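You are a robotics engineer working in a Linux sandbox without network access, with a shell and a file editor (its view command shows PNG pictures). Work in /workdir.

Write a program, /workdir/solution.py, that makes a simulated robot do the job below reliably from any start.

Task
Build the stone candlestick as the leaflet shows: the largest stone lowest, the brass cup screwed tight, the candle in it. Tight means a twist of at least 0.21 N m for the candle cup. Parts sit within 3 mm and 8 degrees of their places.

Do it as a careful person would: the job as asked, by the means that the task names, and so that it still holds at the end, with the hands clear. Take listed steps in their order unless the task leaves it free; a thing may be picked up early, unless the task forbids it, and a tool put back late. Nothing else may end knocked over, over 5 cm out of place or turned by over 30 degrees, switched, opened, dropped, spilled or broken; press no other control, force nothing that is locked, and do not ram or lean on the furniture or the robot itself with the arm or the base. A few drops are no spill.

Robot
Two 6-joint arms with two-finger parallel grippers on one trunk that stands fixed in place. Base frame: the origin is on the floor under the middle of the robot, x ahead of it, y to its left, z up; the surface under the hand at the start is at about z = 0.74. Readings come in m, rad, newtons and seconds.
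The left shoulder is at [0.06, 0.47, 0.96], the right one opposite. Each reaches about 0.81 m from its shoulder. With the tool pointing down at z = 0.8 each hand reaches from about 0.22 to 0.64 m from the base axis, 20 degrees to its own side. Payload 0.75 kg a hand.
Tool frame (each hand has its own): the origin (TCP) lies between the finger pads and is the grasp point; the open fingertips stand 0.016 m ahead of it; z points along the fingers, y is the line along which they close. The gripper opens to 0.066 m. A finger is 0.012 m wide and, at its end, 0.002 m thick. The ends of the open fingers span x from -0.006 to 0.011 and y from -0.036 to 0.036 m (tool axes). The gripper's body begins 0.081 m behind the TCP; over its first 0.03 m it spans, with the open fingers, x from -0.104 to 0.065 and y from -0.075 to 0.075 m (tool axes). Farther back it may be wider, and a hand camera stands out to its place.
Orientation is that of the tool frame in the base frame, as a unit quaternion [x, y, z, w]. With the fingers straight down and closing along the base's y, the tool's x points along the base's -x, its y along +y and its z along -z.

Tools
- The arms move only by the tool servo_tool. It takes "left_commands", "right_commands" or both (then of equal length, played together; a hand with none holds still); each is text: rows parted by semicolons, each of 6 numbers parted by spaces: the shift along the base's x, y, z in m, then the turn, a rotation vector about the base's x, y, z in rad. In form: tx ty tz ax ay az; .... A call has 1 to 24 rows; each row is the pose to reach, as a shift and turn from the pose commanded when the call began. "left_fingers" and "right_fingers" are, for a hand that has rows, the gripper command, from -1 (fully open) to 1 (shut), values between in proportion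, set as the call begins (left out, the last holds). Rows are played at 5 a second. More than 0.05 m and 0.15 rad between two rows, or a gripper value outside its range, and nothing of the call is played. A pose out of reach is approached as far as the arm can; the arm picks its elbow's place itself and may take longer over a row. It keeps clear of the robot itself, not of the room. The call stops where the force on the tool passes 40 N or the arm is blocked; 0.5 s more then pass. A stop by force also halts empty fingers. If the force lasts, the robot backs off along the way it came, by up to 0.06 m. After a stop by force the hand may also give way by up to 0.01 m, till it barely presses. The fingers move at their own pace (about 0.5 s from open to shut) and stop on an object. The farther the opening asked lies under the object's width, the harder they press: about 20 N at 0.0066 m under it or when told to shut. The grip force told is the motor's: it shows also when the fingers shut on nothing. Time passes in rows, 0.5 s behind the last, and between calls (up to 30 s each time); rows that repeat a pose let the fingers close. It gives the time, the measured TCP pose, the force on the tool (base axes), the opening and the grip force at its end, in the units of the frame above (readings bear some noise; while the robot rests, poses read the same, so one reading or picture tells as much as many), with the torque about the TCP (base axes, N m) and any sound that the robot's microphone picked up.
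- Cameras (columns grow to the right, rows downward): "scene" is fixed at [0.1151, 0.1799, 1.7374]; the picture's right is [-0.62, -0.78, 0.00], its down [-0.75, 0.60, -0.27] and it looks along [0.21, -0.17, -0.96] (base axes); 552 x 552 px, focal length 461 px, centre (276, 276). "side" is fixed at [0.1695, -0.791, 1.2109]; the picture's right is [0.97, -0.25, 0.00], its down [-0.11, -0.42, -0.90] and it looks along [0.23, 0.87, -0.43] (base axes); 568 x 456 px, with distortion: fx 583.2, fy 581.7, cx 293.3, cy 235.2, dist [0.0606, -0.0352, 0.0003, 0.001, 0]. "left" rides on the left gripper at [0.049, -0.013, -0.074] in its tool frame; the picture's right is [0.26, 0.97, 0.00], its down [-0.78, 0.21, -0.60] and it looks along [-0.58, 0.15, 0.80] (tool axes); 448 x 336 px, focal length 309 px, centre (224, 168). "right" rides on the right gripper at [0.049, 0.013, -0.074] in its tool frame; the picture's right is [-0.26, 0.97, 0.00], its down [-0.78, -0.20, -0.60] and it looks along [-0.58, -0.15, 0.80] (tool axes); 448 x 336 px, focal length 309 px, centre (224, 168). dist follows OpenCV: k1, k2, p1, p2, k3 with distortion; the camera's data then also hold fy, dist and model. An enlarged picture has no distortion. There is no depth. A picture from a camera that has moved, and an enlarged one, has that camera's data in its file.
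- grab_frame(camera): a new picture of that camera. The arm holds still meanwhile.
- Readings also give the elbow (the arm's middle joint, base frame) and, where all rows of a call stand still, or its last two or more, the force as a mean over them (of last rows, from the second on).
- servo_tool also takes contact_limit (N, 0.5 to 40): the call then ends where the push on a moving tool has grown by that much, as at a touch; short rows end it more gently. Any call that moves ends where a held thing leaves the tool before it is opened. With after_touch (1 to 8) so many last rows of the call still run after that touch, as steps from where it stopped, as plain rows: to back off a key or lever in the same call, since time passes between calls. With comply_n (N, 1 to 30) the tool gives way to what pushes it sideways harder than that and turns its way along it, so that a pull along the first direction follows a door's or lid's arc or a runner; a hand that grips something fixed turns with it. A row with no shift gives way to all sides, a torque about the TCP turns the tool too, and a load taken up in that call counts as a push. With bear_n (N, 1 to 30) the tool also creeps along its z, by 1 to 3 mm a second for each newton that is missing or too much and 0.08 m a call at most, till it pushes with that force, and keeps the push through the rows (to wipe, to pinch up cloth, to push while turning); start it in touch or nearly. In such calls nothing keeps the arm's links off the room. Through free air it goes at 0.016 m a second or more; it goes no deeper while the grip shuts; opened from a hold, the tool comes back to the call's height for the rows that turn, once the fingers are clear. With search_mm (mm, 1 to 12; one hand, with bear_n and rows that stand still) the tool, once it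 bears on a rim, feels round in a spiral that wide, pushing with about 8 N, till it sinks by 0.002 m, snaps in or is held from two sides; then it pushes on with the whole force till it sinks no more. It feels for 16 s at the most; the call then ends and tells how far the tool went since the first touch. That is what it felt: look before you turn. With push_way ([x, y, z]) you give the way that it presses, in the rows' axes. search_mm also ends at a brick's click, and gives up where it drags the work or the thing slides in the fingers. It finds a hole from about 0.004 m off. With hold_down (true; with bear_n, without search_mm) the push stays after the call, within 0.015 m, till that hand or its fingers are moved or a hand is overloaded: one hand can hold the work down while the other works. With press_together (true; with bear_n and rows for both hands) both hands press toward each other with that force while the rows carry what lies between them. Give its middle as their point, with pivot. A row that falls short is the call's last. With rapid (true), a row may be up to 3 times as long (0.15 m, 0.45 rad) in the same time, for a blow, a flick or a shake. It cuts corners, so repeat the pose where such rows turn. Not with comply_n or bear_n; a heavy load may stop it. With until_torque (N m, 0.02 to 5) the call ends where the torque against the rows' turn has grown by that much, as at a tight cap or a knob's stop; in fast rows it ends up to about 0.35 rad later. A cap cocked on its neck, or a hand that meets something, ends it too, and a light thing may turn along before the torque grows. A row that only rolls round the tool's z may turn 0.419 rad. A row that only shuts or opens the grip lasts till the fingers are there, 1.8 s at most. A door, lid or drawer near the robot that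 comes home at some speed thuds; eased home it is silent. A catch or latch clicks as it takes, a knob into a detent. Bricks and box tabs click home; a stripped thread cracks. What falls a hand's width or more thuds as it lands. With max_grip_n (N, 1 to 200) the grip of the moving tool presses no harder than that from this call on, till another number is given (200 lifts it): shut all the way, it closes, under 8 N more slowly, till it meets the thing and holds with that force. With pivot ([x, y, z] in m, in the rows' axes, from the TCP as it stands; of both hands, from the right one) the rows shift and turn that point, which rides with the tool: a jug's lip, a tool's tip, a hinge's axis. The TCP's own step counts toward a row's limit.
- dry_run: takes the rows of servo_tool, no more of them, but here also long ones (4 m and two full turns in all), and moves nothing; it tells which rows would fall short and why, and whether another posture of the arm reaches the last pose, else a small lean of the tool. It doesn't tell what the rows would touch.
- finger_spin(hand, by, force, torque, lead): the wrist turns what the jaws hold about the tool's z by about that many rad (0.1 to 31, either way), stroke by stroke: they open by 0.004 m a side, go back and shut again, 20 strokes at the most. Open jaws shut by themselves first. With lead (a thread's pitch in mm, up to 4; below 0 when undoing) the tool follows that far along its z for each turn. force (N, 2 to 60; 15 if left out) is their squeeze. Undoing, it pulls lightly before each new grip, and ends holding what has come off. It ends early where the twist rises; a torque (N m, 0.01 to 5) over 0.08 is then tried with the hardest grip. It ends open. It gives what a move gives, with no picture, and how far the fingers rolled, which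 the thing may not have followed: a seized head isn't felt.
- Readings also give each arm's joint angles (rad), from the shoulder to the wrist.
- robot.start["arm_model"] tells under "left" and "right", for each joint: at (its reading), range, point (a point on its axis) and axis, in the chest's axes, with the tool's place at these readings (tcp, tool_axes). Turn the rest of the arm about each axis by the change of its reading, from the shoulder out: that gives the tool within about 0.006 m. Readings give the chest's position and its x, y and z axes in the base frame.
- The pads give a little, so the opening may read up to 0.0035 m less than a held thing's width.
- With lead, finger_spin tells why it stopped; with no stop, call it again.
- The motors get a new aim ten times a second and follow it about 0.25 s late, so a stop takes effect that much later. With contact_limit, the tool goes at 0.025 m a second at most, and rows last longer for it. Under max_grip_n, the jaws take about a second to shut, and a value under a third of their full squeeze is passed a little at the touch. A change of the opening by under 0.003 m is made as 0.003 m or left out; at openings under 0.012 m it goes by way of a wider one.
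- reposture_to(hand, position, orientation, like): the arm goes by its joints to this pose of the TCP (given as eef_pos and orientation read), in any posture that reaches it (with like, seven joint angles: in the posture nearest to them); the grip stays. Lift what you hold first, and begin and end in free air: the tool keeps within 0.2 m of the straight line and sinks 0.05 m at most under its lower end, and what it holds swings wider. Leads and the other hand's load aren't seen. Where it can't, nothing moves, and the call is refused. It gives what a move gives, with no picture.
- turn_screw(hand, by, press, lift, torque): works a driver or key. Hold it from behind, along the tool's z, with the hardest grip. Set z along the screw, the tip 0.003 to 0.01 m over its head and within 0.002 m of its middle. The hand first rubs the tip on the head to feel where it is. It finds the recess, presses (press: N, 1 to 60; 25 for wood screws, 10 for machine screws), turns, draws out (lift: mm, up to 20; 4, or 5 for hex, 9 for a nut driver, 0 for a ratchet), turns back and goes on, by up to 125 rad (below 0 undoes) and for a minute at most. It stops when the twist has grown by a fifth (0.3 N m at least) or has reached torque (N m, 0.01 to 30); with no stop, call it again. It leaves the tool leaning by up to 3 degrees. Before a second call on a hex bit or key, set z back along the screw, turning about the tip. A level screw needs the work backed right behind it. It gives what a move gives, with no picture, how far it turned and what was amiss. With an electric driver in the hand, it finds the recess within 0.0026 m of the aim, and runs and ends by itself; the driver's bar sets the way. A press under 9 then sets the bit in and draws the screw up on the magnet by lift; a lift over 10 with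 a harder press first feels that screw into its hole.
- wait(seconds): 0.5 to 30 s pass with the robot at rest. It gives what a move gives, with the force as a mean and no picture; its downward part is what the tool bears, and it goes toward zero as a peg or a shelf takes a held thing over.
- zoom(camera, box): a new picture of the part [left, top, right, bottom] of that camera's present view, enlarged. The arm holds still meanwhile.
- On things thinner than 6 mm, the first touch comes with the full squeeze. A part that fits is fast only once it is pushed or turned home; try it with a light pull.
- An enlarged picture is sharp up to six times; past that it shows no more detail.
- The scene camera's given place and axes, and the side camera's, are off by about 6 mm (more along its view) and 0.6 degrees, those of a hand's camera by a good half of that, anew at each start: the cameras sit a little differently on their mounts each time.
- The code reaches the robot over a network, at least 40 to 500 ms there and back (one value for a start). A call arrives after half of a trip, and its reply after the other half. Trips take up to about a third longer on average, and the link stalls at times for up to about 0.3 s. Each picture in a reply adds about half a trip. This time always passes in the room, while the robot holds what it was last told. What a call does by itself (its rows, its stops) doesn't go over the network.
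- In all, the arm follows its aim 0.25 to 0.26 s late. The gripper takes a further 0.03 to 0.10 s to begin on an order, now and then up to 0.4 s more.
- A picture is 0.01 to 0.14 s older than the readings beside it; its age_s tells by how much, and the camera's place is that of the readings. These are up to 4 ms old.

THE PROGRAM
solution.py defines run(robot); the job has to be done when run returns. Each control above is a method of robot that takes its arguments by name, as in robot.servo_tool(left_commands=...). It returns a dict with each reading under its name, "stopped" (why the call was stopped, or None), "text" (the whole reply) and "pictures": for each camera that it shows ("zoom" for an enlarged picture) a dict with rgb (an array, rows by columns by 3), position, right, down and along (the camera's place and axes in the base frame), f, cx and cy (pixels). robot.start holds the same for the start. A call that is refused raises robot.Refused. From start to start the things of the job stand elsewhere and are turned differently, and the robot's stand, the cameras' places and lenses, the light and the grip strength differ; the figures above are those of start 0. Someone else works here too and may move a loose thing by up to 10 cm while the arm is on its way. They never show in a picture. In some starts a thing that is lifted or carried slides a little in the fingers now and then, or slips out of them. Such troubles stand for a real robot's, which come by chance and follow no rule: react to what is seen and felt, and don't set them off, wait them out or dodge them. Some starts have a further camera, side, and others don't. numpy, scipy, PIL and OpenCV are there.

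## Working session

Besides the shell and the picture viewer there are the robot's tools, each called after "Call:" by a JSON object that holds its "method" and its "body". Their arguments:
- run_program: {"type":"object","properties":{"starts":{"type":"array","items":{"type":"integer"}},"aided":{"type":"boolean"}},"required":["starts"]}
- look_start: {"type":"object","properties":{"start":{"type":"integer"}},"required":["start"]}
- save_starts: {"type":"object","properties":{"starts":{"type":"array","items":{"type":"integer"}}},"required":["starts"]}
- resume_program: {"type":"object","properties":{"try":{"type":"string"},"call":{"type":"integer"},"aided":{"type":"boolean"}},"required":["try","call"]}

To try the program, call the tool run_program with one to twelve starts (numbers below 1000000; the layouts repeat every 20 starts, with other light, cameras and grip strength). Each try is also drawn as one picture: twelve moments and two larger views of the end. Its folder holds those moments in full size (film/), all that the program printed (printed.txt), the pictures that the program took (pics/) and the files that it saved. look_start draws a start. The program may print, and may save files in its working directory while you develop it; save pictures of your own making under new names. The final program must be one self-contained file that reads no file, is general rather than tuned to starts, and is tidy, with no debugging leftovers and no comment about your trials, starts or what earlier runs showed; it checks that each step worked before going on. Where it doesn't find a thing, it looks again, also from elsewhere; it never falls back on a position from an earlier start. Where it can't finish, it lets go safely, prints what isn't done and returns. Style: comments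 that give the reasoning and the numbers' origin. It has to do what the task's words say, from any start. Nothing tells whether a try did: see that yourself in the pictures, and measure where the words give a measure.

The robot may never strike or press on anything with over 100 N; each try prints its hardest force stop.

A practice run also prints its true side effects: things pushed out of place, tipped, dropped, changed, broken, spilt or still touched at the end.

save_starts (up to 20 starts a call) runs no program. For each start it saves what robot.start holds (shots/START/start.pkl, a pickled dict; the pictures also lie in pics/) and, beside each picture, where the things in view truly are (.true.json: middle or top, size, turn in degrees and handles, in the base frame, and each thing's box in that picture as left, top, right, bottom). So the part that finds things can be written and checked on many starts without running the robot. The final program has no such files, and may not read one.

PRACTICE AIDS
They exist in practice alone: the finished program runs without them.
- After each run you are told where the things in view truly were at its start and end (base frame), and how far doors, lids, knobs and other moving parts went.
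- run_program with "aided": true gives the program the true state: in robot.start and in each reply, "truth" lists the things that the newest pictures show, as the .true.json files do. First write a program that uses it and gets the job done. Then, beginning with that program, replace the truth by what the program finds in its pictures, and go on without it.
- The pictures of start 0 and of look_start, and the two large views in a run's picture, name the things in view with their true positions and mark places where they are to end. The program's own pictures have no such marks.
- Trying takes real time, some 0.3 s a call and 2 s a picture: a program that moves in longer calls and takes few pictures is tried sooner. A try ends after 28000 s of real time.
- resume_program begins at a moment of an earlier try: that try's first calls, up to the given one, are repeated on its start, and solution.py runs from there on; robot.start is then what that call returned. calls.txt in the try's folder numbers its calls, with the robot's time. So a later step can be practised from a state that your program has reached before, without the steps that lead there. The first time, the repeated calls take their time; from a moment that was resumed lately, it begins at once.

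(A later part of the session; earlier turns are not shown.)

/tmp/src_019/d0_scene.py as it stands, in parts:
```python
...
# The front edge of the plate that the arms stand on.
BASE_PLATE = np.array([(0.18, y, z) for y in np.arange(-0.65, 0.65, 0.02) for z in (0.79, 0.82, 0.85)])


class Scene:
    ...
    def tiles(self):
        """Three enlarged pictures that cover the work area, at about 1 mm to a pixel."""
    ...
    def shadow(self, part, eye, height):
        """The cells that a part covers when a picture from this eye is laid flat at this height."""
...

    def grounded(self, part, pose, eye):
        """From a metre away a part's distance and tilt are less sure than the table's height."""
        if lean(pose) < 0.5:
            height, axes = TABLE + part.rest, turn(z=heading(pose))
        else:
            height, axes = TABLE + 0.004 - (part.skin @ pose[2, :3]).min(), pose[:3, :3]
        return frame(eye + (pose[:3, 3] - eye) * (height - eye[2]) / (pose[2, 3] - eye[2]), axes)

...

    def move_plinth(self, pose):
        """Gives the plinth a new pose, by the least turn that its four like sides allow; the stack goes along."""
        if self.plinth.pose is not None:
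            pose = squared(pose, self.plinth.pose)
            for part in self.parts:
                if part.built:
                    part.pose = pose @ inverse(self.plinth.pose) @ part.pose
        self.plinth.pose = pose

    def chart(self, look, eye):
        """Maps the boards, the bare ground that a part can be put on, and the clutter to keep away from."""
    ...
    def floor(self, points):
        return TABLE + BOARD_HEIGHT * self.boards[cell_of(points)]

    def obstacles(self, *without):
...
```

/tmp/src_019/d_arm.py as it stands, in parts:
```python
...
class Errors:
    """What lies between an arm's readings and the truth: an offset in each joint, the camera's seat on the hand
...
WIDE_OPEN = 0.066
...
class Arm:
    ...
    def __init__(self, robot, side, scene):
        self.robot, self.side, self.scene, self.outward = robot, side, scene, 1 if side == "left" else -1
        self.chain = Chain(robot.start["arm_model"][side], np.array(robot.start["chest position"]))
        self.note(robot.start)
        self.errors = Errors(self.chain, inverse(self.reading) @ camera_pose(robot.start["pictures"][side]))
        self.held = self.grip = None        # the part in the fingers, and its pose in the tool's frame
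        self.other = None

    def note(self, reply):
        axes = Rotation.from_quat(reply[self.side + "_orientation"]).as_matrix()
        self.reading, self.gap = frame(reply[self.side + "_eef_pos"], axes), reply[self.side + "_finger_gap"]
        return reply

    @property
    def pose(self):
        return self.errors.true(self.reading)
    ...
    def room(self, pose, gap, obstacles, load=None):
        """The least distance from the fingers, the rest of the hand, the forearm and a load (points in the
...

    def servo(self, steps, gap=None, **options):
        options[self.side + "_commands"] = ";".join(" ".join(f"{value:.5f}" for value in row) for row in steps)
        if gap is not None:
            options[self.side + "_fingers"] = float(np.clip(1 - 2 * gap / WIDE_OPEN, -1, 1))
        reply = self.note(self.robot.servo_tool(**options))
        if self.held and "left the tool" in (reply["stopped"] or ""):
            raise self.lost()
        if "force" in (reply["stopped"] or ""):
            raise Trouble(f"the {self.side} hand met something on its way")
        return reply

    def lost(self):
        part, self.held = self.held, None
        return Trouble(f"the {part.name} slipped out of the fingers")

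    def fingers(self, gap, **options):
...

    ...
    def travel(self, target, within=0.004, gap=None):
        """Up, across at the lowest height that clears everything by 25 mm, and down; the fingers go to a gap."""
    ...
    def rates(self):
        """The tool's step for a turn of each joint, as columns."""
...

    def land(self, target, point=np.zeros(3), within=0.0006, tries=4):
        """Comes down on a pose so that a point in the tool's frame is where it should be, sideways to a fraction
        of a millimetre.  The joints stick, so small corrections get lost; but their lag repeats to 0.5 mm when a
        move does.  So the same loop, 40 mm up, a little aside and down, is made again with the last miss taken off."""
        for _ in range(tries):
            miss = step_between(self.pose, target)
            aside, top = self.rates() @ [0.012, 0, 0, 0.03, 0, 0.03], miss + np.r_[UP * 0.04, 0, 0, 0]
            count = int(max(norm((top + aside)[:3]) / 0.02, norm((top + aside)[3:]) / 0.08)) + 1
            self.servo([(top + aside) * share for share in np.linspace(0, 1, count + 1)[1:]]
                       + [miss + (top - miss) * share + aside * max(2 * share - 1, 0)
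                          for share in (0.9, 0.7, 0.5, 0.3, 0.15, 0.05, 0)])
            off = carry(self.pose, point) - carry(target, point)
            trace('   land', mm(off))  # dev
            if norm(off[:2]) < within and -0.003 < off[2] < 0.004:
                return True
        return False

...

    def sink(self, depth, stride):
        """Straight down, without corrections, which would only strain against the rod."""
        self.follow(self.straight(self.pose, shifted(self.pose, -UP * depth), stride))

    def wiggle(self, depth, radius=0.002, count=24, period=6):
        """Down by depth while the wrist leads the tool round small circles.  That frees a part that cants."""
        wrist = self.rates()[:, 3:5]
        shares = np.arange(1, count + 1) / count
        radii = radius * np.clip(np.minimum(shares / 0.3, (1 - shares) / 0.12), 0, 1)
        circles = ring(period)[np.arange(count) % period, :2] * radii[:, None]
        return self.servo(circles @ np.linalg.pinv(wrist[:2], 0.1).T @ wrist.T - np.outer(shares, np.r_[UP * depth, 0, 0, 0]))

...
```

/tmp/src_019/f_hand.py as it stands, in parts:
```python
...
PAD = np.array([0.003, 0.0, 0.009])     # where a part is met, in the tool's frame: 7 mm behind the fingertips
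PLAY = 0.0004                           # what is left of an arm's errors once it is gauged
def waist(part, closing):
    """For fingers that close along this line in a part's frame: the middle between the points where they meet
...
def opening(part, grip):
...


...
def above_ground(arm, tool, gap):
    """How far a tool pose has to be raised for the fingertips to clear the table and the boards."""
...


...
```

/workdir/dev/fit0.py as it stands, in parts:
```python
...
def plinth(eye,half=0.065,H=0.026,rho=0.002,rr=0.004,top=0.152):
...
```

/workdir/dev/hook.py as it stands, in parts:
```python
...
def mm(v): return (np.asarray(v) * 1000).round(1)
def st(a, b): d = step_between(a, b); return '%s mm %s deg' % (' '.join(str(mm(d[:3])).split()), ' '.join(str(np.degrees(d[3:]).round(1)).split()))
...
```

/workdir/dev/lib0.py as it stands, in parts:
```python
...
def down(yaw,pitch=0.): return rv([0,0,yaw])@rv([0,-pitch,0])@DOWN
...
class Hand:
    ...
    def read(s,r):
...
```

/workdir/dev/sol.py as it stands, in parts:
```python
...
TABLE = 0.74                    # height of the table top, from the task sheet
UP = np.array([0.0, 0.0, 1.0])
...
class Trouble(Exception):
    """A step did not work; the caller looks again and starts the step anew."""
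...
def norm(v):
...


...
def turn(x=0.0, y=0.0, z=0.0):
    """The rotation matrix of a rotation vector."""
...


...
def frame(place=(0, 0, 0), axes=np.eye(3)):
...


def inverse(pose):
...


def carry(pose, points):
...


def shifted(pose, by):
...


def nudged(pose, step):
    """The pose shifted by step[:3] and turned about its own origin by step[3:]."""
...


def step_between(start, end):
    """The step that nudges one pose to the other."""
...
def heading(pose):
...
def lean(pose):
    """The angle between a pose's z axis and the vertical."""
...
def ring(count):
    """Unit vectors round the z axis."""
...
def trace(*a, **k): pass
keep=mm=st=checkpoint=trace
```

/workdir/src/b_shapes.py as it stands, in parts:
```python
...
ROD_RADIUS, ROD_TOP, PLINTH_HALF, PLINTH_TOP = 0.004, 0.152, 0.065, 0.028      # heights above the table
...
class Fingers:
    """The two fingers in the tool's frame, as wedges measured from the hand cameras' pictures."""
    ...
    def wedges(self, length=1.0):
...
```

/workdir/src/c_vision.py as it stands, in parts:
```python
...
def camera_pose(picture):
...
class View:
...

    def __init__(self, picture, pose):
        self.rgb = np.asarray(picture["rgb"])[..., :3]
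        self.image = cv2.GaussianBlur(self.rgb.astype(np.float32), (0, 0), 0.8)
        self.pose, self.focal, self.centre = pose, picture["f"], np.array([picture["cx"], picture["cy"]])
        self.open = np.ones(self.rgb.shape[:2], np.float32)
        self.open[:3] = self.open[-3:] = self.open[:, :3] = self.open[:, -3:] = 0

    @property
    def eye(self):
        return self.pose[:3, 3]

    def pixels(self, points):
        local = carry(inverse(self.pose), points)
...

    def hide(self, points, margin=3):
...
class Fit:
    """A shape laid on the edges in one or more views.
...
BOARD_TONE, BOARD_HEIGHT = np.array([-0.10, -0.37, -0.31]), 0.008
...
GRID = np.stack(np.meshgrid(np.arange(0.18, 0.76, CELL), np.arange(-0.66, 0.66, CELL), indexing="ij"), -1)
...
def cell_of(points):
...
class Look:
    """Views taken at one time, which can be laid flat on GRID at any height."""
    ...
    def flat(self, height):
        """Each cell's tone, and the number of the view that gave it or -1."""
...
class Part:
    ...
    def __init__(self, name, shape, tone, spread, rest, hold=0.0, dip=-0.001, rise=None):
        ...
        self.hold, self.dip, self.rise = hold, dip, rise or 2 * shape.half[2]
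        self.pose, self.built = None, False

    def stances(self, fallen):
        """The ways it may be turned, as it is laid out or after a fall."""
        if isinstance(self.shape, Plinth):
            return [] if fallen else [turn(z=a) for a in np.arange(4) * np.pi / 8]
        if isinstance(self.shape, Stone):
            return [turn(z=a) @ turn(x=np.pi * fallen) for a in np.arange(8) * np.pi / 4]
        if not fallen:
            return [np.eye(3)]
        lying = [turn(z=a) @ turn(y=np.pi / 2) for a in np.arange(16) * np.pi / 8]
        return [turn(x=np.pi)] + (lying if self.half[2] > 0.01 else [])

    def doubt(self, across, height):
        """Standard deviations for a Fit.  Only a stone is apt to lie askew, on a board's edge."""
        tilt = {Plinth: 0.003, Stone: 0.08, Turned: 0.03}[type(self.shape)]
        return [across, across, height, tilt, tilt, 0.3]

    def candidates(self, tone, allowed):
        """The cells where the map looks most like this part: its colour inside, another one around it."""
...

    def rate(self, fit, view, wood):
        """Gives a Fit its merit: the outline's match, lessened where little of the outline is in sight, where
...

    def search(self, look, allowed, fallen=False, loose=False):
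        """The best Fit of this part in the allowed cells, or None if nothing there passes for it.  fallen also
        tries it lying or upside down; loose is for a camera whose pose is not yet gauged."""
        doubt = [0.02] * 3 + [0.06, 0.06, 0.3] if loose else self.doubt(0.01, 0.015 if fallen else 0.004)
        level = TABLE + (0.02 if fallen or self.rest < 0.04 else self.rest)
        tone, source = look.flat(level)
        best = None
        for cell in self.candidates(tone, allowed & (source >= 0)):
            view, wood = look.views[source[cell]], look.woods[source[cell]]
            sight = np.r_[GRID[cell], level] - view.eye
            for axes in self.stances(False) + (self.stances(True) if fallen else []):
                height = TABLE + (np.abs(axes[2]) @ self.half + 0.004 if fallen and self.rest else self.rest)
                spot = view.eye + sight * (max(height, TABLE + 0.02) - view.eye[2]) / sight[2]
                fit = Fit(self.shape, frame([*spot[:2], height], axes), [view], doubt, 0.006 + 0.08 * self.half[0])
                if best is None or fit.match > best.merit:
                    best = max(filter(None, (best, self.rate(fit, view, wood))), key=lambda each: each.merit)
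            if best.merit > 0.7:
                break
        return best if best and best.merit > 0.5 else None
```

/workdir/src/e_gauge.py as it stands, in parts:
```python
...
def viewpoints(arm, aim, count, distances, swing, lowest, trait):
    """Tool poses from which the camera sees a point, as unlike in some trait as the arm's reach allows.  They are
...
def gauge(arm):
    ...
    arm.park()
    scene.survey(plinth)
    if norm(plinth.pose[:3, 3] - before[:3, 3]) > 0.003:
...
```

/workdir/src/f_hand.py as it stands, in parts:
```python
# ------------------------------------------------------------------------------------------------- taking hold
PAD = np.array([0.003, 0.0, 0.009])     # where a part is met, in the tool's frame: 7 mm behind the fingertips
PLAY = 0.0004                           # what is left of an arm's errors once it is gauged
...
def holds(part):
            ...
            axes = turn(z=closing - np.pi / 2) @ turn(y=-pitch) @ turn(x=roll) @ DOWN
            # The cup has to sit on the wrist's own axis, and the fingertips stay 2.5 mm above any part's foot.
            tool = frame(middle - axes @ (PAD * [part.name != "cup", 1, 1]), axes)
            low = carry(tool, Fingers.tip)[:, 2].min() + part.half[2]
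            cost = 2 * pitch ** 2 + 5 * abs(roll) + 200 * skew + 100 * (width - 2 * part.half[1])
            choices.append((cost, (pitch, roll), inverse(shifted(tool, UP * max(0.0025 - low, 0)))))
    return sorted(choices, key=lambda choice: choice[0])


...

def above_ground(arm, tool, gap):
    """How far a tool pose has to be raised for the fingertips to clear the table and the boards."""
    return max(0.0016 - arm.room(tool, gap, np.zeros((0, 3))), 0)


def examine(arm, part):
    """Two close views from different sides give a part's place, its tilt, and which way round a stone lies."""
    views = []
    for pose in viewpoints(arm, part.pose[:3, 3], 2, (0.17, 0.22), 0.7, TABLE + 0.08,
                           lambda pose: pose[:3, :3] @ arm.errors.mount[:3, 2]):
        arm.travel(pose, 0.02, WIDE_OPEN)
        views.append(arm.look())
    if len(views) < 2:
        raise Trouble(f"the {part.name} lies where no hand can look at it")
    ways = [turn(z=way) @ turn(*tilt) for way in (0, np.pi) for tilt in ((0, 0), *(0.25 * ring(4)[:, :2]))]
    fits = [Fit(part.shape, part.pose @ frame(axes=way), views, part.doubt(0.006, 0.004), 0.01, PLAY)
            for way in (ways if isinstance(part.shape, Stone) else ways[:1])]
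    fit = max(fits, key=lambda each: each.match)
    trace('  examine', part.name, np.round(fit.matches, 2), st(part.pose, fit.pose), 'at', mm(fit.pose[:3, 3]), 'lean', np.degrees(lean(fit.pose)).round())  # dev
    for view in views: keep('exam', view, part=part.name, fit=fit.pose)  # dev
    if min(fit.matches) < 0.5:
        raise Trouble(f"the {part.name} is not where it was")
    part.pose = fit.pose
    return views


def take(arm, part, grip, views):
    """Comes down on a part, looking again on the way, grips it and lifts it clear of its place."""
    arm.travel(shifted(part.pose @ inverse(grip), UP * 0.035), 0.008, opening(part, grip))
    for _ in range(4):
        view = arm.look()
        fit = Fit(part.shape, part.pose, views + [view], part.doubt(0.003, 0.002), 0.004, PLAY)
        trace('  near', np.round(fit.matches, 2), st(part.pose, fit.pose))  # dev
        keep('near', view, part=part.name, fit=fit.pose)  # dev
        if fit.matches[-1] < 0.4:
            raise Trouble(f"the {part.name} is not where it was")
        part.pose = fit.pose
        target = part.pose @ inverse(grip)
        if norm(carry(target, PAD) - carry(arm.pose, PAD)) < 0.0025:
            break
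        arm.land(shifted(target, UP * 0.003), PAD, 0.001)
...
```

```bash
cd /workdir && cat > dev/ed.py <<'EOF'
def sub(p,old,new,cnt=1):
    p='/workdir/src/'+p; s=open(p).read(); assert s.count(old)>=1,(p,old); open(p,'w').write(s.replace(old,new,cnt))
def span(p,a,b,new):
    """replace from marker a up to (not including) marker b; b=None: to the end"""
    p='/workdir/src/'+p; s=open(p).read(); i=s.index(a); j=len(s) if b is None else s.index(b,i+1); open(p,'w').write(s[:i]+new+s[j:])
EOF
python3 - <<'EOF'
import sys; sys.path.insert(0,'dev')
from ed import *
p='c_vision.py'
sub(p,'''        self.pose, self.built = None, False

''','''        self.pose, self.built = None, False
        self.handled = False            # once it has been picked up, it may lie any way round

    def place(self, pose):
        """Notes where it lies.  The collar and the stones are as good upside down, a stone as its mirror image.
        A turned part has no heading of its own, so its y axis is taken level."""
        if pose[2, 2] < 0 and (isinstance(self.shape, Stone) or self.name == "collar"):
            pose, self.skin = pose @ frame(axes=turn(x=np.pi)), self.skin * [1, -1, -1]
            if isinstance(self.shape, Stone):
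                self.shape.waves = self.shape.waves.conj()
        if isinstance(self.shape, Turned):
            pose = frame(pose[:3, 3], turn(z=np.arctan2(pose[1, 2], pose[0, 2])) @ turn(y=lean(pose)))
        self.pose = pose

''')
span(p,'    def doubt(self','    def candidates','''    def doubt(self, across, height):
        """Standard deviations for a Fit.  As laid out, only a stone is apt to lie askew, on a board's edge."""
        tilt = 0.08 if self.handled or isinstance(self.shape, Stone) else 0.003
        return [across, across, height, tilt, tilt, 0.3]

''')
span(p,'    def search(self',None,'''    def search(self, look, allowed, fallen=False, loose=False):
        """The best Fit of this part in the allowed cells, or None if nothing there passes for it.  fallen also
        tries it lying or upside down; loose is for a camera whose pose is not yet gauged."""
        doubt = self.doubt(0.01, 0.004)
        if loose or fallen:
            doubt = [0.02] * 3 + [0.06, 0.06, 0.3]
        level = TABLE + (0.02 if fallen or self.rest < 0.04 else self.rest)
        tone, source = look.flat(level)
        best = None
        for cell in self.candidates(tone, allowed & (source >= 0)):
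            view, wood = look.views[source[cell]], look.woods[source[cell]]
            sight = np.r_[GRID[cell], level] - view.eye
            for axes in self.stances(False) + (self.stances(True) if fallen else []):
                height = TABLE + (np.abs(axes[2]) @ self.half + BOARD_HEIGHT / 2 if fallen else self.rest)
                spot = view.eye + sight * (max(height, TABLE + 0.02) - view.eye[2]) / sight[2]
                fit = Fit(self.shape, frame([*spot[:2], height], axes), [view], doubt, 0.006 + 0.08 * self.half[0])
                if best is None or fit.match > best.merit:
                    best = max(filter(None, (best, self.rate(fit, view, wood))), key=lambda each: each.merit)
            if best.merit > 0.7:
                break
        return best if best and best.merit > 0.5 else None

    def find(self, look, allowed, beside=True):
        """Searches for it as it was laid out, beside the plinth; failing that, lying anyhow."""
        return not self.handled and self.search(look, allowed & beside) or self.search(look, allowed, fallen=True)
''')
sub(p,'''            return [] if fallen else [turn(z=a) for a in np.arange(4) * np.pi / 8]''','''            return [turn(z=a) for a in np.arange(4) * np.pi / 8]''')
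p='d0_scene.py'
span(p,'    def grounded(self','    def move_plinth','''    def ground_part(self, part, eye):
        """From a metre away a part's distance and tilt are less sure than the height of what it lies on."""
        sight, upright = part.pose[:3, 3] - eye, lean(part.pose) < 0.5
        axes = turn(z=heading(part.pose)) if upright else part.pose[:3, :3]
        above = -(part.skin @ axes[2]).min()
        if upright and not part.handled and isinstance(part.shape, Turned):         # on its peg or in its ring
            place = eye + sight * (TABLE + part.rest - eye[2]) / sight[2]
        else:
            place = eye + sight * (TABLE + PLINTH_TOP + above - eye[2]) / sight[2]
            if self.floor(place) < TABLE + PLINTH_TOP:
                place = eye + sight * (TABLE + BOARD_HEIGHT / 2 + above - eye[2]) / sight[2]
                place[2] = self.floor(place) + above
        part.pose = frame(place, axes)

    def find_plinth(self, look):
        fit, eye = self.plinth.search(look, WORK_AREA), look.views[0].eye
        if fit is None:
            raise Trouble("the plinth is not to be seen")
        sight = fit.pose[:3, 3] - eye
        self.move_plinth(frame(eye + sight * (TABLE - eye[2]) / sight[2], turn(z=heading(fit.pose))))

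    def survey(self, held=None):
        """Finds the plinth and the loose parts again, the boards, and whatever else stands on the table."""
        look = Look(self.tiles())
        for view in look.views: keep('tile', view)  # dev
        self.find_plinth(look)
        eye, free = look.views[0].eye, WORK_AREA.copy()
        beside, found = ~self.shadow(self.plinth, eye, TABLE + 0.02), []
        for part in self.parts:
            if not part.built and part is not held:
                part.pose, fit = None, part.find(look, free, beside)
                if fit:
                    part.place(fit.pose)
                    found.append(part)
            if part.pose is not None:
                free &= ~self.shadow(part, eye, TABLE + 0.02)
        self.chart(look, eye)
        for part in found:
            self.ground_part(part, eye)

''')
sub(p,'''        return TABLE + BOARD_HEIGHT * self.boards[cell_of(points)]
''','''        """The height of what a thing at these places would lie on."""
        local = (points[..., :2] - self.plinth.pose[:2, 3]) @ self.plinth.pose[:2, :2]
        on_plinth = np.abs(local).max(-1) < PLINTH_HALF
        return TABLE + np.where(on_plinth, PLINTH_TOP, BOARD_HEIGHT * self.boards[cell_of(points)])
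''')
sub(p,'''for z in (0.79, 0.82, 0.85)])
''','''for z in (0.79, 0.82, 0.85)])
WORK_AREA = (GRID[..., 0] < 0.7) & (np.abs(GRID[..., 1]) < 0.62)
''')
sub('e_gauge.py','scene.survey(plinth)','scene.find_plinth(Look(scene.tiles()))')
p='d_arm.py'
span(p,'        self.note(robot.start)\n','    @property','''        self.note(robot.start)
        self.errors = Errors(self.chain, inverse(self.reading) @ camera_pose(robot.start["pictures"][side]))
        self.aim = self.reading             # the commanded pose
        self.held = self.grip = None        # the part in the fingers, and its pose in the tool's frame
        self.other = None

    def note(self, reply):
        axes = Rotation.from_quat(reply[self.side + "_orientation"]).as_matrix()
        self.reading, self.gap = frame(reply[self.side + "_eef_pos"], axes), reply[self.side + "_finger_gap"]
        self.joints = reply[self.side + "_joint angles"]

''')
span(p,'    def servo(self','    def lost','''    def order(self, control, **arguments):
        """Calls a control of the robot.  An idle arm gives a little, too, when the other one moves."""
        try:
            reply = control(**arguments)
        except self.robot.Refused as refusal:
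            raise Trouble(f"the robot refused a move: {refusal}") from refusal
        self.note(reply)
        self.other.note(reply)
        if self.held and "left the tool" in (reply["stopped"] or ""):
            raise self.lost()
        if "force" in (reply["stopped"] or ""):
            raise Trouble(f"the {self.side} hand met something on its way")
        return reply

    def servo(self, steps, gap=None, **options):
        options[self.side + "_commands"] = ";".join(" ".join(f"{value:.5f}" for value in row) for row in steps)
        if gap is not None:
            options[self.side + "_fingers"] = float(np.clip(1 - 2 * gap / WIDE_OPEN, -1, 1))
        reply = self.order(self.robot.servo_tool, **options)
        self.aim = self.reading if reply["stopped"] else nudged(self.aim, steps[-1])
        return reply

    def take_aim(self):
        """Commands the present pose outright.  Rows only add to the command, which gets lost on the way where
        a move falls short; from here on it is known again."""
        trace('  aim was', st(self.reading, self.aim))  # dev
        self.aim = self.reading
        self.order(self.robot.reposture_to, hand=self.side, position=self.aim[:3, 3].tolist(),
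                   orientation=Rotation.from_matrix(self.aim[:3, :3]).as_quat().tolist(), like=list(self.joints))
        trace('  aim now', st(self.reading, self.aim))  # dev

''')
span(p,'    def land(self','    def sink','''    def land(self, target, point, within, tries):
        """Comes down on a pose so that a point in the tool's frame is sideways within so much of its place.
        The joints stick, so small corrections get lost; but their lag repeats to 0.5 or 1 mm when a move does.
        So the same loop, 40 mm up, a little aside and down, is made again with the last miss taken off.  Later
        misses are mostly chance, and only a part of them is taken off."""
        offs = []  # dev
        for count in range(tries):
            miss = step_between(self.pose, target)
            if count > 1 and norm(miss[:3]) < 0.004:
                miss = miss / min(count, 3)
            up, aside = np.r_[UP * 0.04, 0, 0, 0], self.rates() @ [0.012, 0, 0, 0.03, 0, 0.03]
            rows = int(max(norm((miss + up + aside)[:3]) / 0.016, norm((miss + aside)[3:]) / 0.06)) + 1
            self.servo([(miss + up) * share + aside * max(2 * share - 1, 0) for share in np.arange(1, rows + 1) / rows]
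                       + [miss + up * share + aside * max(2 * share - 1, 0)
                          for share in (0.9, 0.7, 0.5, 0.3, 0.15, 0.05, 0)])
            off = carry(self.pose, point) - carry(target, point)
            offs.append(mm(off))  # dev
            if norm(off[:2]) < within and -0.003 < off[2] < 0.004:
                trace('   land', *offs)  # dev
                return True
        trace('   land FAILED', *offs)  # dev
        return False

    def settle(self, height):
        """Straight down to a height; the last millimetres in steps that are too short to overshoot much."""
        self.sink(self.pose[2, 3] - height - 0.001, 0.005)
        for _ in range(4):
            rest = self.pose[2, 3] - height
            if rest > 0.001:
                self.servo([np.r_[-UP * min(rest, 0.004) * share, 0, 0, 0] for share in (0.5, 1)])

''')
sub(p,'''        return self.servo(circles @ np.linalg.pinv(wrist[:2], 0.1).T @ wrist.T - np.outer(shares, np.r_[UP * depth, 0, 0, 0]))''',
'''        self.servo(circles @ np.linalg.pinv(wrist[:2], 0.1).T @ wrist.T - np.outer(shares, np.r_[UP * depth, 0, 0, 0]))''')

p='f_hand.py'
sub(p,'''PAD = np.array([0.003, 0.0, 0.009])     # where a part is met, in the tool's frame: 7 mm behind the fingertips''',
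'''PAD = np.array([0.003, 0.0, 0.004])     # where a part is met, in the tool's frame: 12 mm behind the fingertips''')
sub(p,'''            # The cup has to sit on the wrist's own axis, and the fingertips stay 2.5 mm above any part's foot.
            tool = frame(middle - axes @ (PAD * [part.name != "cup", 1, 1]), axes)
            low = carry(tool, Fingers.tip)[:, 2].min() + part.half[2]
            cost = 2 * pitch ** 2 + 5 * abs(roll) + 200 * skew + 100 * (width - 2 * part.half[1])
            choices.append((cost, (pitch, roll), inverse(shifted(tool, UP * max(0.0025 - low, 0)))))
''','''            # The cup has to sit on the wrist's own axis.  A part may slide, so it is held as deep as it allows.
            tool = frame(middle - axes @ (PAD * [part.name != "cup", 1, 1]), axes)
            low = carry(tool, np.vstack(Fingers(width).wedges(0)))[:, 2].min() + part.half[2] + part.dip
            cost = 2 * pitch ** 2 + 5 * abs(roll) + 200 * skew + 100 * (width - 2 * part.half[1])
            choices.append((cost, (pitch, roll), inverse(shifted(tool, axes[:, 2] * max(-low, 0) / axes[2, 2]))))
''')
span(p,'def above_ground',None,'''def above_ground(arm, tool, gap):
    """How far a tool pose has to be raised for the fingertips to clear what the part lies on."""
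    return max(0.0014 - arm.room(tool, gap, np.zeros((0, 3))), 0)


def examine(arm, part):
    """Two close views from different sides give a part's place, its tilt, and which way round a stone lies.
    If it has been moved but is still in sight, it is looked at again where it now is."""
    ways = [np.eye(3)]
    if isinstance(part.shape, Stone) or part.handled:
        ways += [turn(*tilt) for tilt in 0.25 * ring(4)]
    if isinstance(part.shape, Stone):
        ways = [turn(z=a) @ turn(x=b) @ way for way in ways for a in (0, np.pi) for b in (0, np.pi)[:1 + part.handled]]
    for _ in range(2):
        views = []
        for pose in viewpoints(arm, part.pose[:3, 3], 2, (0.17, 0.22), 0.7, part.pose[2, 3] + 0.06,
                               lambda pose: pose[:3, :3] @ arm.errors.mount[:3, 2]):
            arm.travel(pose, 0.02, WIDE_OPEN)
            views.append(arm.look())
        if not views:
            raise Trouble(f"the {part.name} lies where no hand can look at it")
        fit = max((Fit(part.shape, part.pose @ frame(axes=way), views, part.doubt(0.006, 0.004), 0.01, PLAY)
                   for way in ways), key=lambda each: each.match)
        trace('  examine', part.name, np.round(fit.matches, 2), st(part.pose, fit.pose), 'at', mm(fit.pose[:3, 3]), 'lean', np.degrees(lean(fit.pose)).round())  # dev
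        for view in views: keep('exam', view, part=part.name, fit=fit.pose)  # dev
        if min(fit.matches) > 0.5:
            part.place(fit.pose)
            return
        fit = part.find(Look(views), norm(GRID - part.pose[:2, 3]) < 0.05)
        if not fit:
            break
        part.place(fit.pose)
    raise Trouble(f"the {part.name} is not where it was")


def grasp(arm, part, grip):
    """Comes down on a part, looking again on the way, and grips it.  The hand is put right while the fingertips
    are still above the part, and from there it goes straight down."""
    def miss():
        view = arm.look()
        fit = Fit(part.shape, part.pose, [view], [0.002, 0.002, 0.0007, 0.01, 0.01, 0.05], 0.004, PLAY / 4)
        trace('  near', round(fit.match, 2), st(part.pose, fit.pose), 'pad', mm(carry(inverse(arm.pose) @ fit.pose @ inverse(grip), PAD) - PAD))  # dev
        keep('near', view, part=part.name, fit=fit.pose)  # dev
        if fit.match < 0.4:
            raise Trouble(f"the {part.name} is not where it was")
        part.pose = fit.pose
        return np.abs(carry(inverse(arm.pose) @ part.pose @ inverse(grip), PAD) - PAD)

    tips = carry(part.pose @ inverse(grip), Fingers.tip)[:, 2].min()
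    over = carry(part.pose, part.skin)[:, 2].max() + 0.002 - tips
    arm.travel(shifted(part.pose @ inverse(grip), UP * (over + 0.01)), 0.008, opening(part, grip))
    miss()
    # The closing fingers push the part to their middle; across them it stays where it is, so the cup, which has
    # to spin true, must be met more exactly.
    allowed = np.array([0.0012 if part.name == "cup" else 0.0025, 0.003, 0.003])
    for attempt in range(4):
        target = part.pose @ inverse(grip)
        arm.land(shifted(target, UP * over), PAD, allowed[0] / 2, 6)
        arm.settle(target[2, 3])
        if (miss() < allowed * (1 + attempt / 3)).all():
            break
    else:
        raise Trouble(f"the fingers do not get round the {part.name}")
    grip = inverse(arm.pose) @ part.pose
    middle = carry(grip, waist(part, grip[1, :3])[0])
    trace('  waist in tool', mm(middle))  # dev
    arm.held, arm.grip, part.pose, part.handled = part, shifted(grip, [0, -middle[1], 0]), None, True
    arm.fingers(0.0)


def in_hand(arm):
    """Measures how the part sits in the fingers.  Held at two points it may slide, or pivot about their line."""
    part = arm.held
    middle, width, _ = waist(part, arm.grip[1, :3])
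    if arm.gap < width - 0.01:
        raise arm.lost()
    view, pivot, best = arm.look(), frame(carry(arm.grip, middle)), None
    for angle, slide in itertools.product((0, -0.15, 0.15, -0.3, 0.3, -0.5, 0.5), (0, 0.005, 0.01, -0.005)):
        guess = view.tool @ pivot @ frame(axes=turn(y=angle)) @ inverse(pivot) @ arm.grip
        fit = Fit(part.shape, shifted(guess, -UP * slide), [view], [0.0015] * 3 + [0.06] * 3, 0.003, PLAY / 4)
        best = fit if best is None or fit.match > best.match + 0.03 else best
        if best.match > 0.85:
            break
    trace('  in hand', round(best.match, 2), st(arm.grip, inverse(view.tool) @ best.pose), 'gap', mm(arm.gap))  # dev
    keep('held', view, part=part.name, fit=best.pose)  # dev
    if best.match < 0.4:
        raise Trouble(f"the {part.name} does not sit in the fingers as it should")
    arm.grip = inverse(view.tool) @ best.pose
    return best.pose


def release(arm):
    """Opens the fingers, and leaves the part where it is."""
    part = arm.held
    part.pose, arm.held = arm.pose @ arm.grip, None
    arm.fingers(opening(part, arm.grip))
''')
EOF
grep -h "in hand" runs/019_start{2,8,9,6}/trace.txt | awk '{print $4}' | sort -n | awk '{a[NR]=$1} END{print a[1],a[int(NR*.05)],a[int(NR*.25)],a[int(NR*.5)]}'; grep -A28 "== cup" runs/019_start8/trace.txt | grep -v land | cut -c1-170
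```

```text
0.67 0.73 0.8 0.9
396 == cup
403   examine cup [0.92 0.92] [-1.8 0.1 -0.5] mm [0.1 0.1 0. ] deg at [345. -366.8 764.5] lean 0.0
403  take cup right cost 1.47 slant 0.0
406   near [0.91 0.91 0.86] [0. -0.1 -0.1] mm [-0.1 0.2 0. ] deg
410   near [0.92 0.92 0.88] [0. 0.2 -0. ] mm [0. -0. -0.] deg
410   waist in tool [-0.5 0.1 8.1]
414   in hand 0.93 [-0.1 -0. -0.5] mm [0.1 -0.3 0. ] deg gap 27.9
420   in hand 0.92 [0.1 0. -0.3] mm [0.1 -0.1 0. ] deg gap 27.9
422   in hand 0.93 [-0. 0. 0.] mm [-0. -0.1 -0. ] deg gap 27.9
423   watch 0.99 [-0.1 0. 0.1] mm [-0. -0.1 0. ] deg
423   sight 0.79 [0.7 0.3 0.7] mm [-0.1 0.2 0. ] deg foot [-1.3 1. 17.8] lean 0.5
423       truth [-1. 1. 926.] tilt 0
426   in hand 0.88 [-0. -0.1 0.1] mm [0.5 -0.9 0. ] deg gap 27.9
426   started [-0.4 0.5 -2. ] hand 919.7
427    roll -0.02 z 920.7 T [0.42, -0.05, 0.03] F [-17.4, -22.6, -16.4] gap 28.1
428    roll 2.39 z 921.8 T [0.45, -0.4, 0.06] F [-19.0, -22.0, -15.2] gap 27.7
430   watch 0.99 [-2.6 -1.2 0.1] mm [-0. -0.1 1. ] deg
430   on rod cup 0.81 0.47 [-0. -0. 4.4] mm [2.6 3. 1.3] deg
430       truth [0. 0. 905.] tilt 0
434    roll 0.1 z 932.6 T [0.44, -0.02, 0.05] F [-5.8, -5.8, 0.1] gap 27.3
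435    roll 1.21 z 932.7 T [0.83, -0.22, 0.13] F [-3.8, -0.3, 0.1] gap 27.5
437   watch 0.99 [0. -0.1 0.1] mm [-0. -0.1 -0. ] deg
437   on rod cup 0.81 0.54 [0.2 -0. 4. ] mm [2.6 2.2 0.5] deg
437       truth [0. 0. 904.] tilt 0
441    roll -0.12 z 929.8 T [0.25, -0.16, 0.07] F [-4.0, -13.0, 2.3] gap 0.0
```

```bash
cd /workdir && grep -h "on rod" runs/019_start*/trace.txt | sed -E 's/^[0-9]+ +on rod ([a-z]+)( stone| dish)? ([0-9.]+) ([0-9.]+).*/\1 \3 \4/' | sort | awk '{a[$1]=a[$1]" "$2"/"$3} END{for(k in a) print k, a[k]}'; grep -h "  sight" runs/019_start*/trace.txt | awk '{print $3}' | sort -n | awk '{a[NR]=$1} END{print a[1],a[int(NR*.05)],a[int(NR*.25)],a[int(NR*.5)]}'; head -c 1500 runs/019_start8/calls.txt; python3 - <<'EOF'
import pickle
d=pickle.load(open('/workdir/shots/0/start.pkl','rb')); print(d.keys())
EOF
```

```text
red  0.79/0.79 0.82/0.82 0.82/0.82 0.82/0.82 0.82/0.82 0.84/0.84 0.84/0.84 0.84/0.84
grey  0.6/0.59 0.68/0.67 0.73/0.73 0.74/0.72 0.75/0.74 0.75/0.74 0.78/0.76 0.79/0.77 0.79/0.78 0.81/0.79
white  0.81/0.8 0.83/0.82 0.84/0.83 0.84/0.84 0.85/0.84 0.85/0.85 0.87/0.87 0.89/0.89 0.9/0.89
drip  0.62/0.62 0.66/0.66 0.67/0.67 0.7/0.7 0.71/0.71 0.73/0.73
tan  0.87/0.87 0.87/0.87 0.87/0.87 0.88/0.88 0.88/0.88 0.9/0.9 0.91/0.91
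cup  0.0/0.0 0.18/0.0 0.24/0.01 0.27/0.0 0.29/0.0 0.32/0.02 0.37/0.03 0.38/0.02 0.4/0.02 0.42/0.18 0.43/0.07 0.43/0.13 0.44/0.01 0.44/0.18 0.45/0.29 0.46/0.16 0.46/0.16 0.46/0.3 0.48/0.31 0.49/0.16 0.5/0.16 0.51/0.19 0.51/0.2 0.51/0.33 0.52/0.02 0.55/0.15 0.56/0.32 0.57/0.23 0.69/0.24 0.74/0.31 0.75/0.25 0.77/0.51 0.78/0.15 0.78/0.48 0.8/0.26 0.8/0.39 0.81/0.31 0.81/0.47 0.81/0.54 0.81/0.56 0.83/0.37 0.83/0.55 0.89/0.49 0.91/0.51 0.92/0.41
black  0.8/0.8 0.82/0.82 0.83/0.83 0.85/0.85 0.85/0.85 0.86/0.86 0.87/0.86
collar  0.76/0.48 0.77/0.64 0.81/0.55 0.85/0.73 0.86/0.61 0.86/0.61 0.88/0.54
0.54 0.68 0.91 0.96
1 5.1 s servo_tool
2 6.8 s servo_tool
3 7.6 s servo_tool
4 12.7 s servo_tool
5 13.6 s servo_tool
6 14.4 s servo_tool
7 14.7 s zoom
8 14.9 s zoom
9 15.2 s zoom
10 24.9 s servo_tool
11 27.9 s servo_tool
12 28.8 s servo_tool
13 29.0 s grab_frame
14 31.0 s servo_tool
15 31.9 s servo_tool
16 32.0 s grab_frame
17 34.9 s servo_tool
18 35.8 s servo_tool
19 36.0 s grab_frame
20 39.0 s servo_tool
21 39.9 s servo_tool
22 40.1 s grab_frame
23 42.0 s servo_tool
24 42.9 s servo_tool
25 43.1 s grab_frame
26 45.0 s servo_tool
27 45.9 s servo_tool
28 46.0 s grab_frame
29 51.4 s servo_tool
30 54.0 s servo_tool
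31 54.9 s servo_tool
32 55.0 s zoom
33 55.3 s zoom
34 55.5 s zoom
35 61.8 s servo_tool
36 65.3 s servo_tool
37 66.2 s servo_tool
38 66.4 s grab_frame
39 69.0 s servo_tool
40 69.9 s servo_tool
41 71.8 s servo_tool
42 76.4 s servo_tool
43 77.9 s servo_tool
44 79.8 s servo_tool
45 81.7 s servo_tool
46 82.6 s servo_tool
47 87.7 s servo_tool
48 90.8 s servo_tool
49 91.9 s servo_tool
50 92.1 s zoom
51 92.3 s zoom
52 92.8 s zoom
53 101.8 s servo_tool
54 105.7 s servo_tool
55 106.5 s servo_tool
56 106.7 s grab_frame
57 109.1 s servo_tool
58 110.0 s servo_tool
59 110.2 s grab_frame
60 114.2 s servo_tool
61 115.2 s servo_tool
62 115.4 s grab_frame
63 118.3 s servo_tool
64 119.2 s servo_tool
65 119.3 s grab_frame
66 123.0 s servo_tool
67 123.8 s servo_tool
68 124.0 s grab_frame
69 126.7 s servo_tool
70 127.6 s servo_tool
71 127.7 s grab_frame
72 133.4 s servo_tool
73 135.6 s servo_tool
74 136.5 s sdict_keys(['stopped', 'text', 'time_s', 'left_eef_pos', 'left_orientation', 'left_contact_force', 'left_ft_torque', 'left_finger_gap', 'left_gripper_force', 'left_joint angles', 'left_elbow', 'right_eef_pos', 'right_orientation', 'right_contact_force', 'right_ft_torque', 'right_finger_gap', 'right_gripper_force', 'right_joint angles', 'right_elbow', 'chest position', 'chest axes', 'pictures', 'arm_model'])
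```

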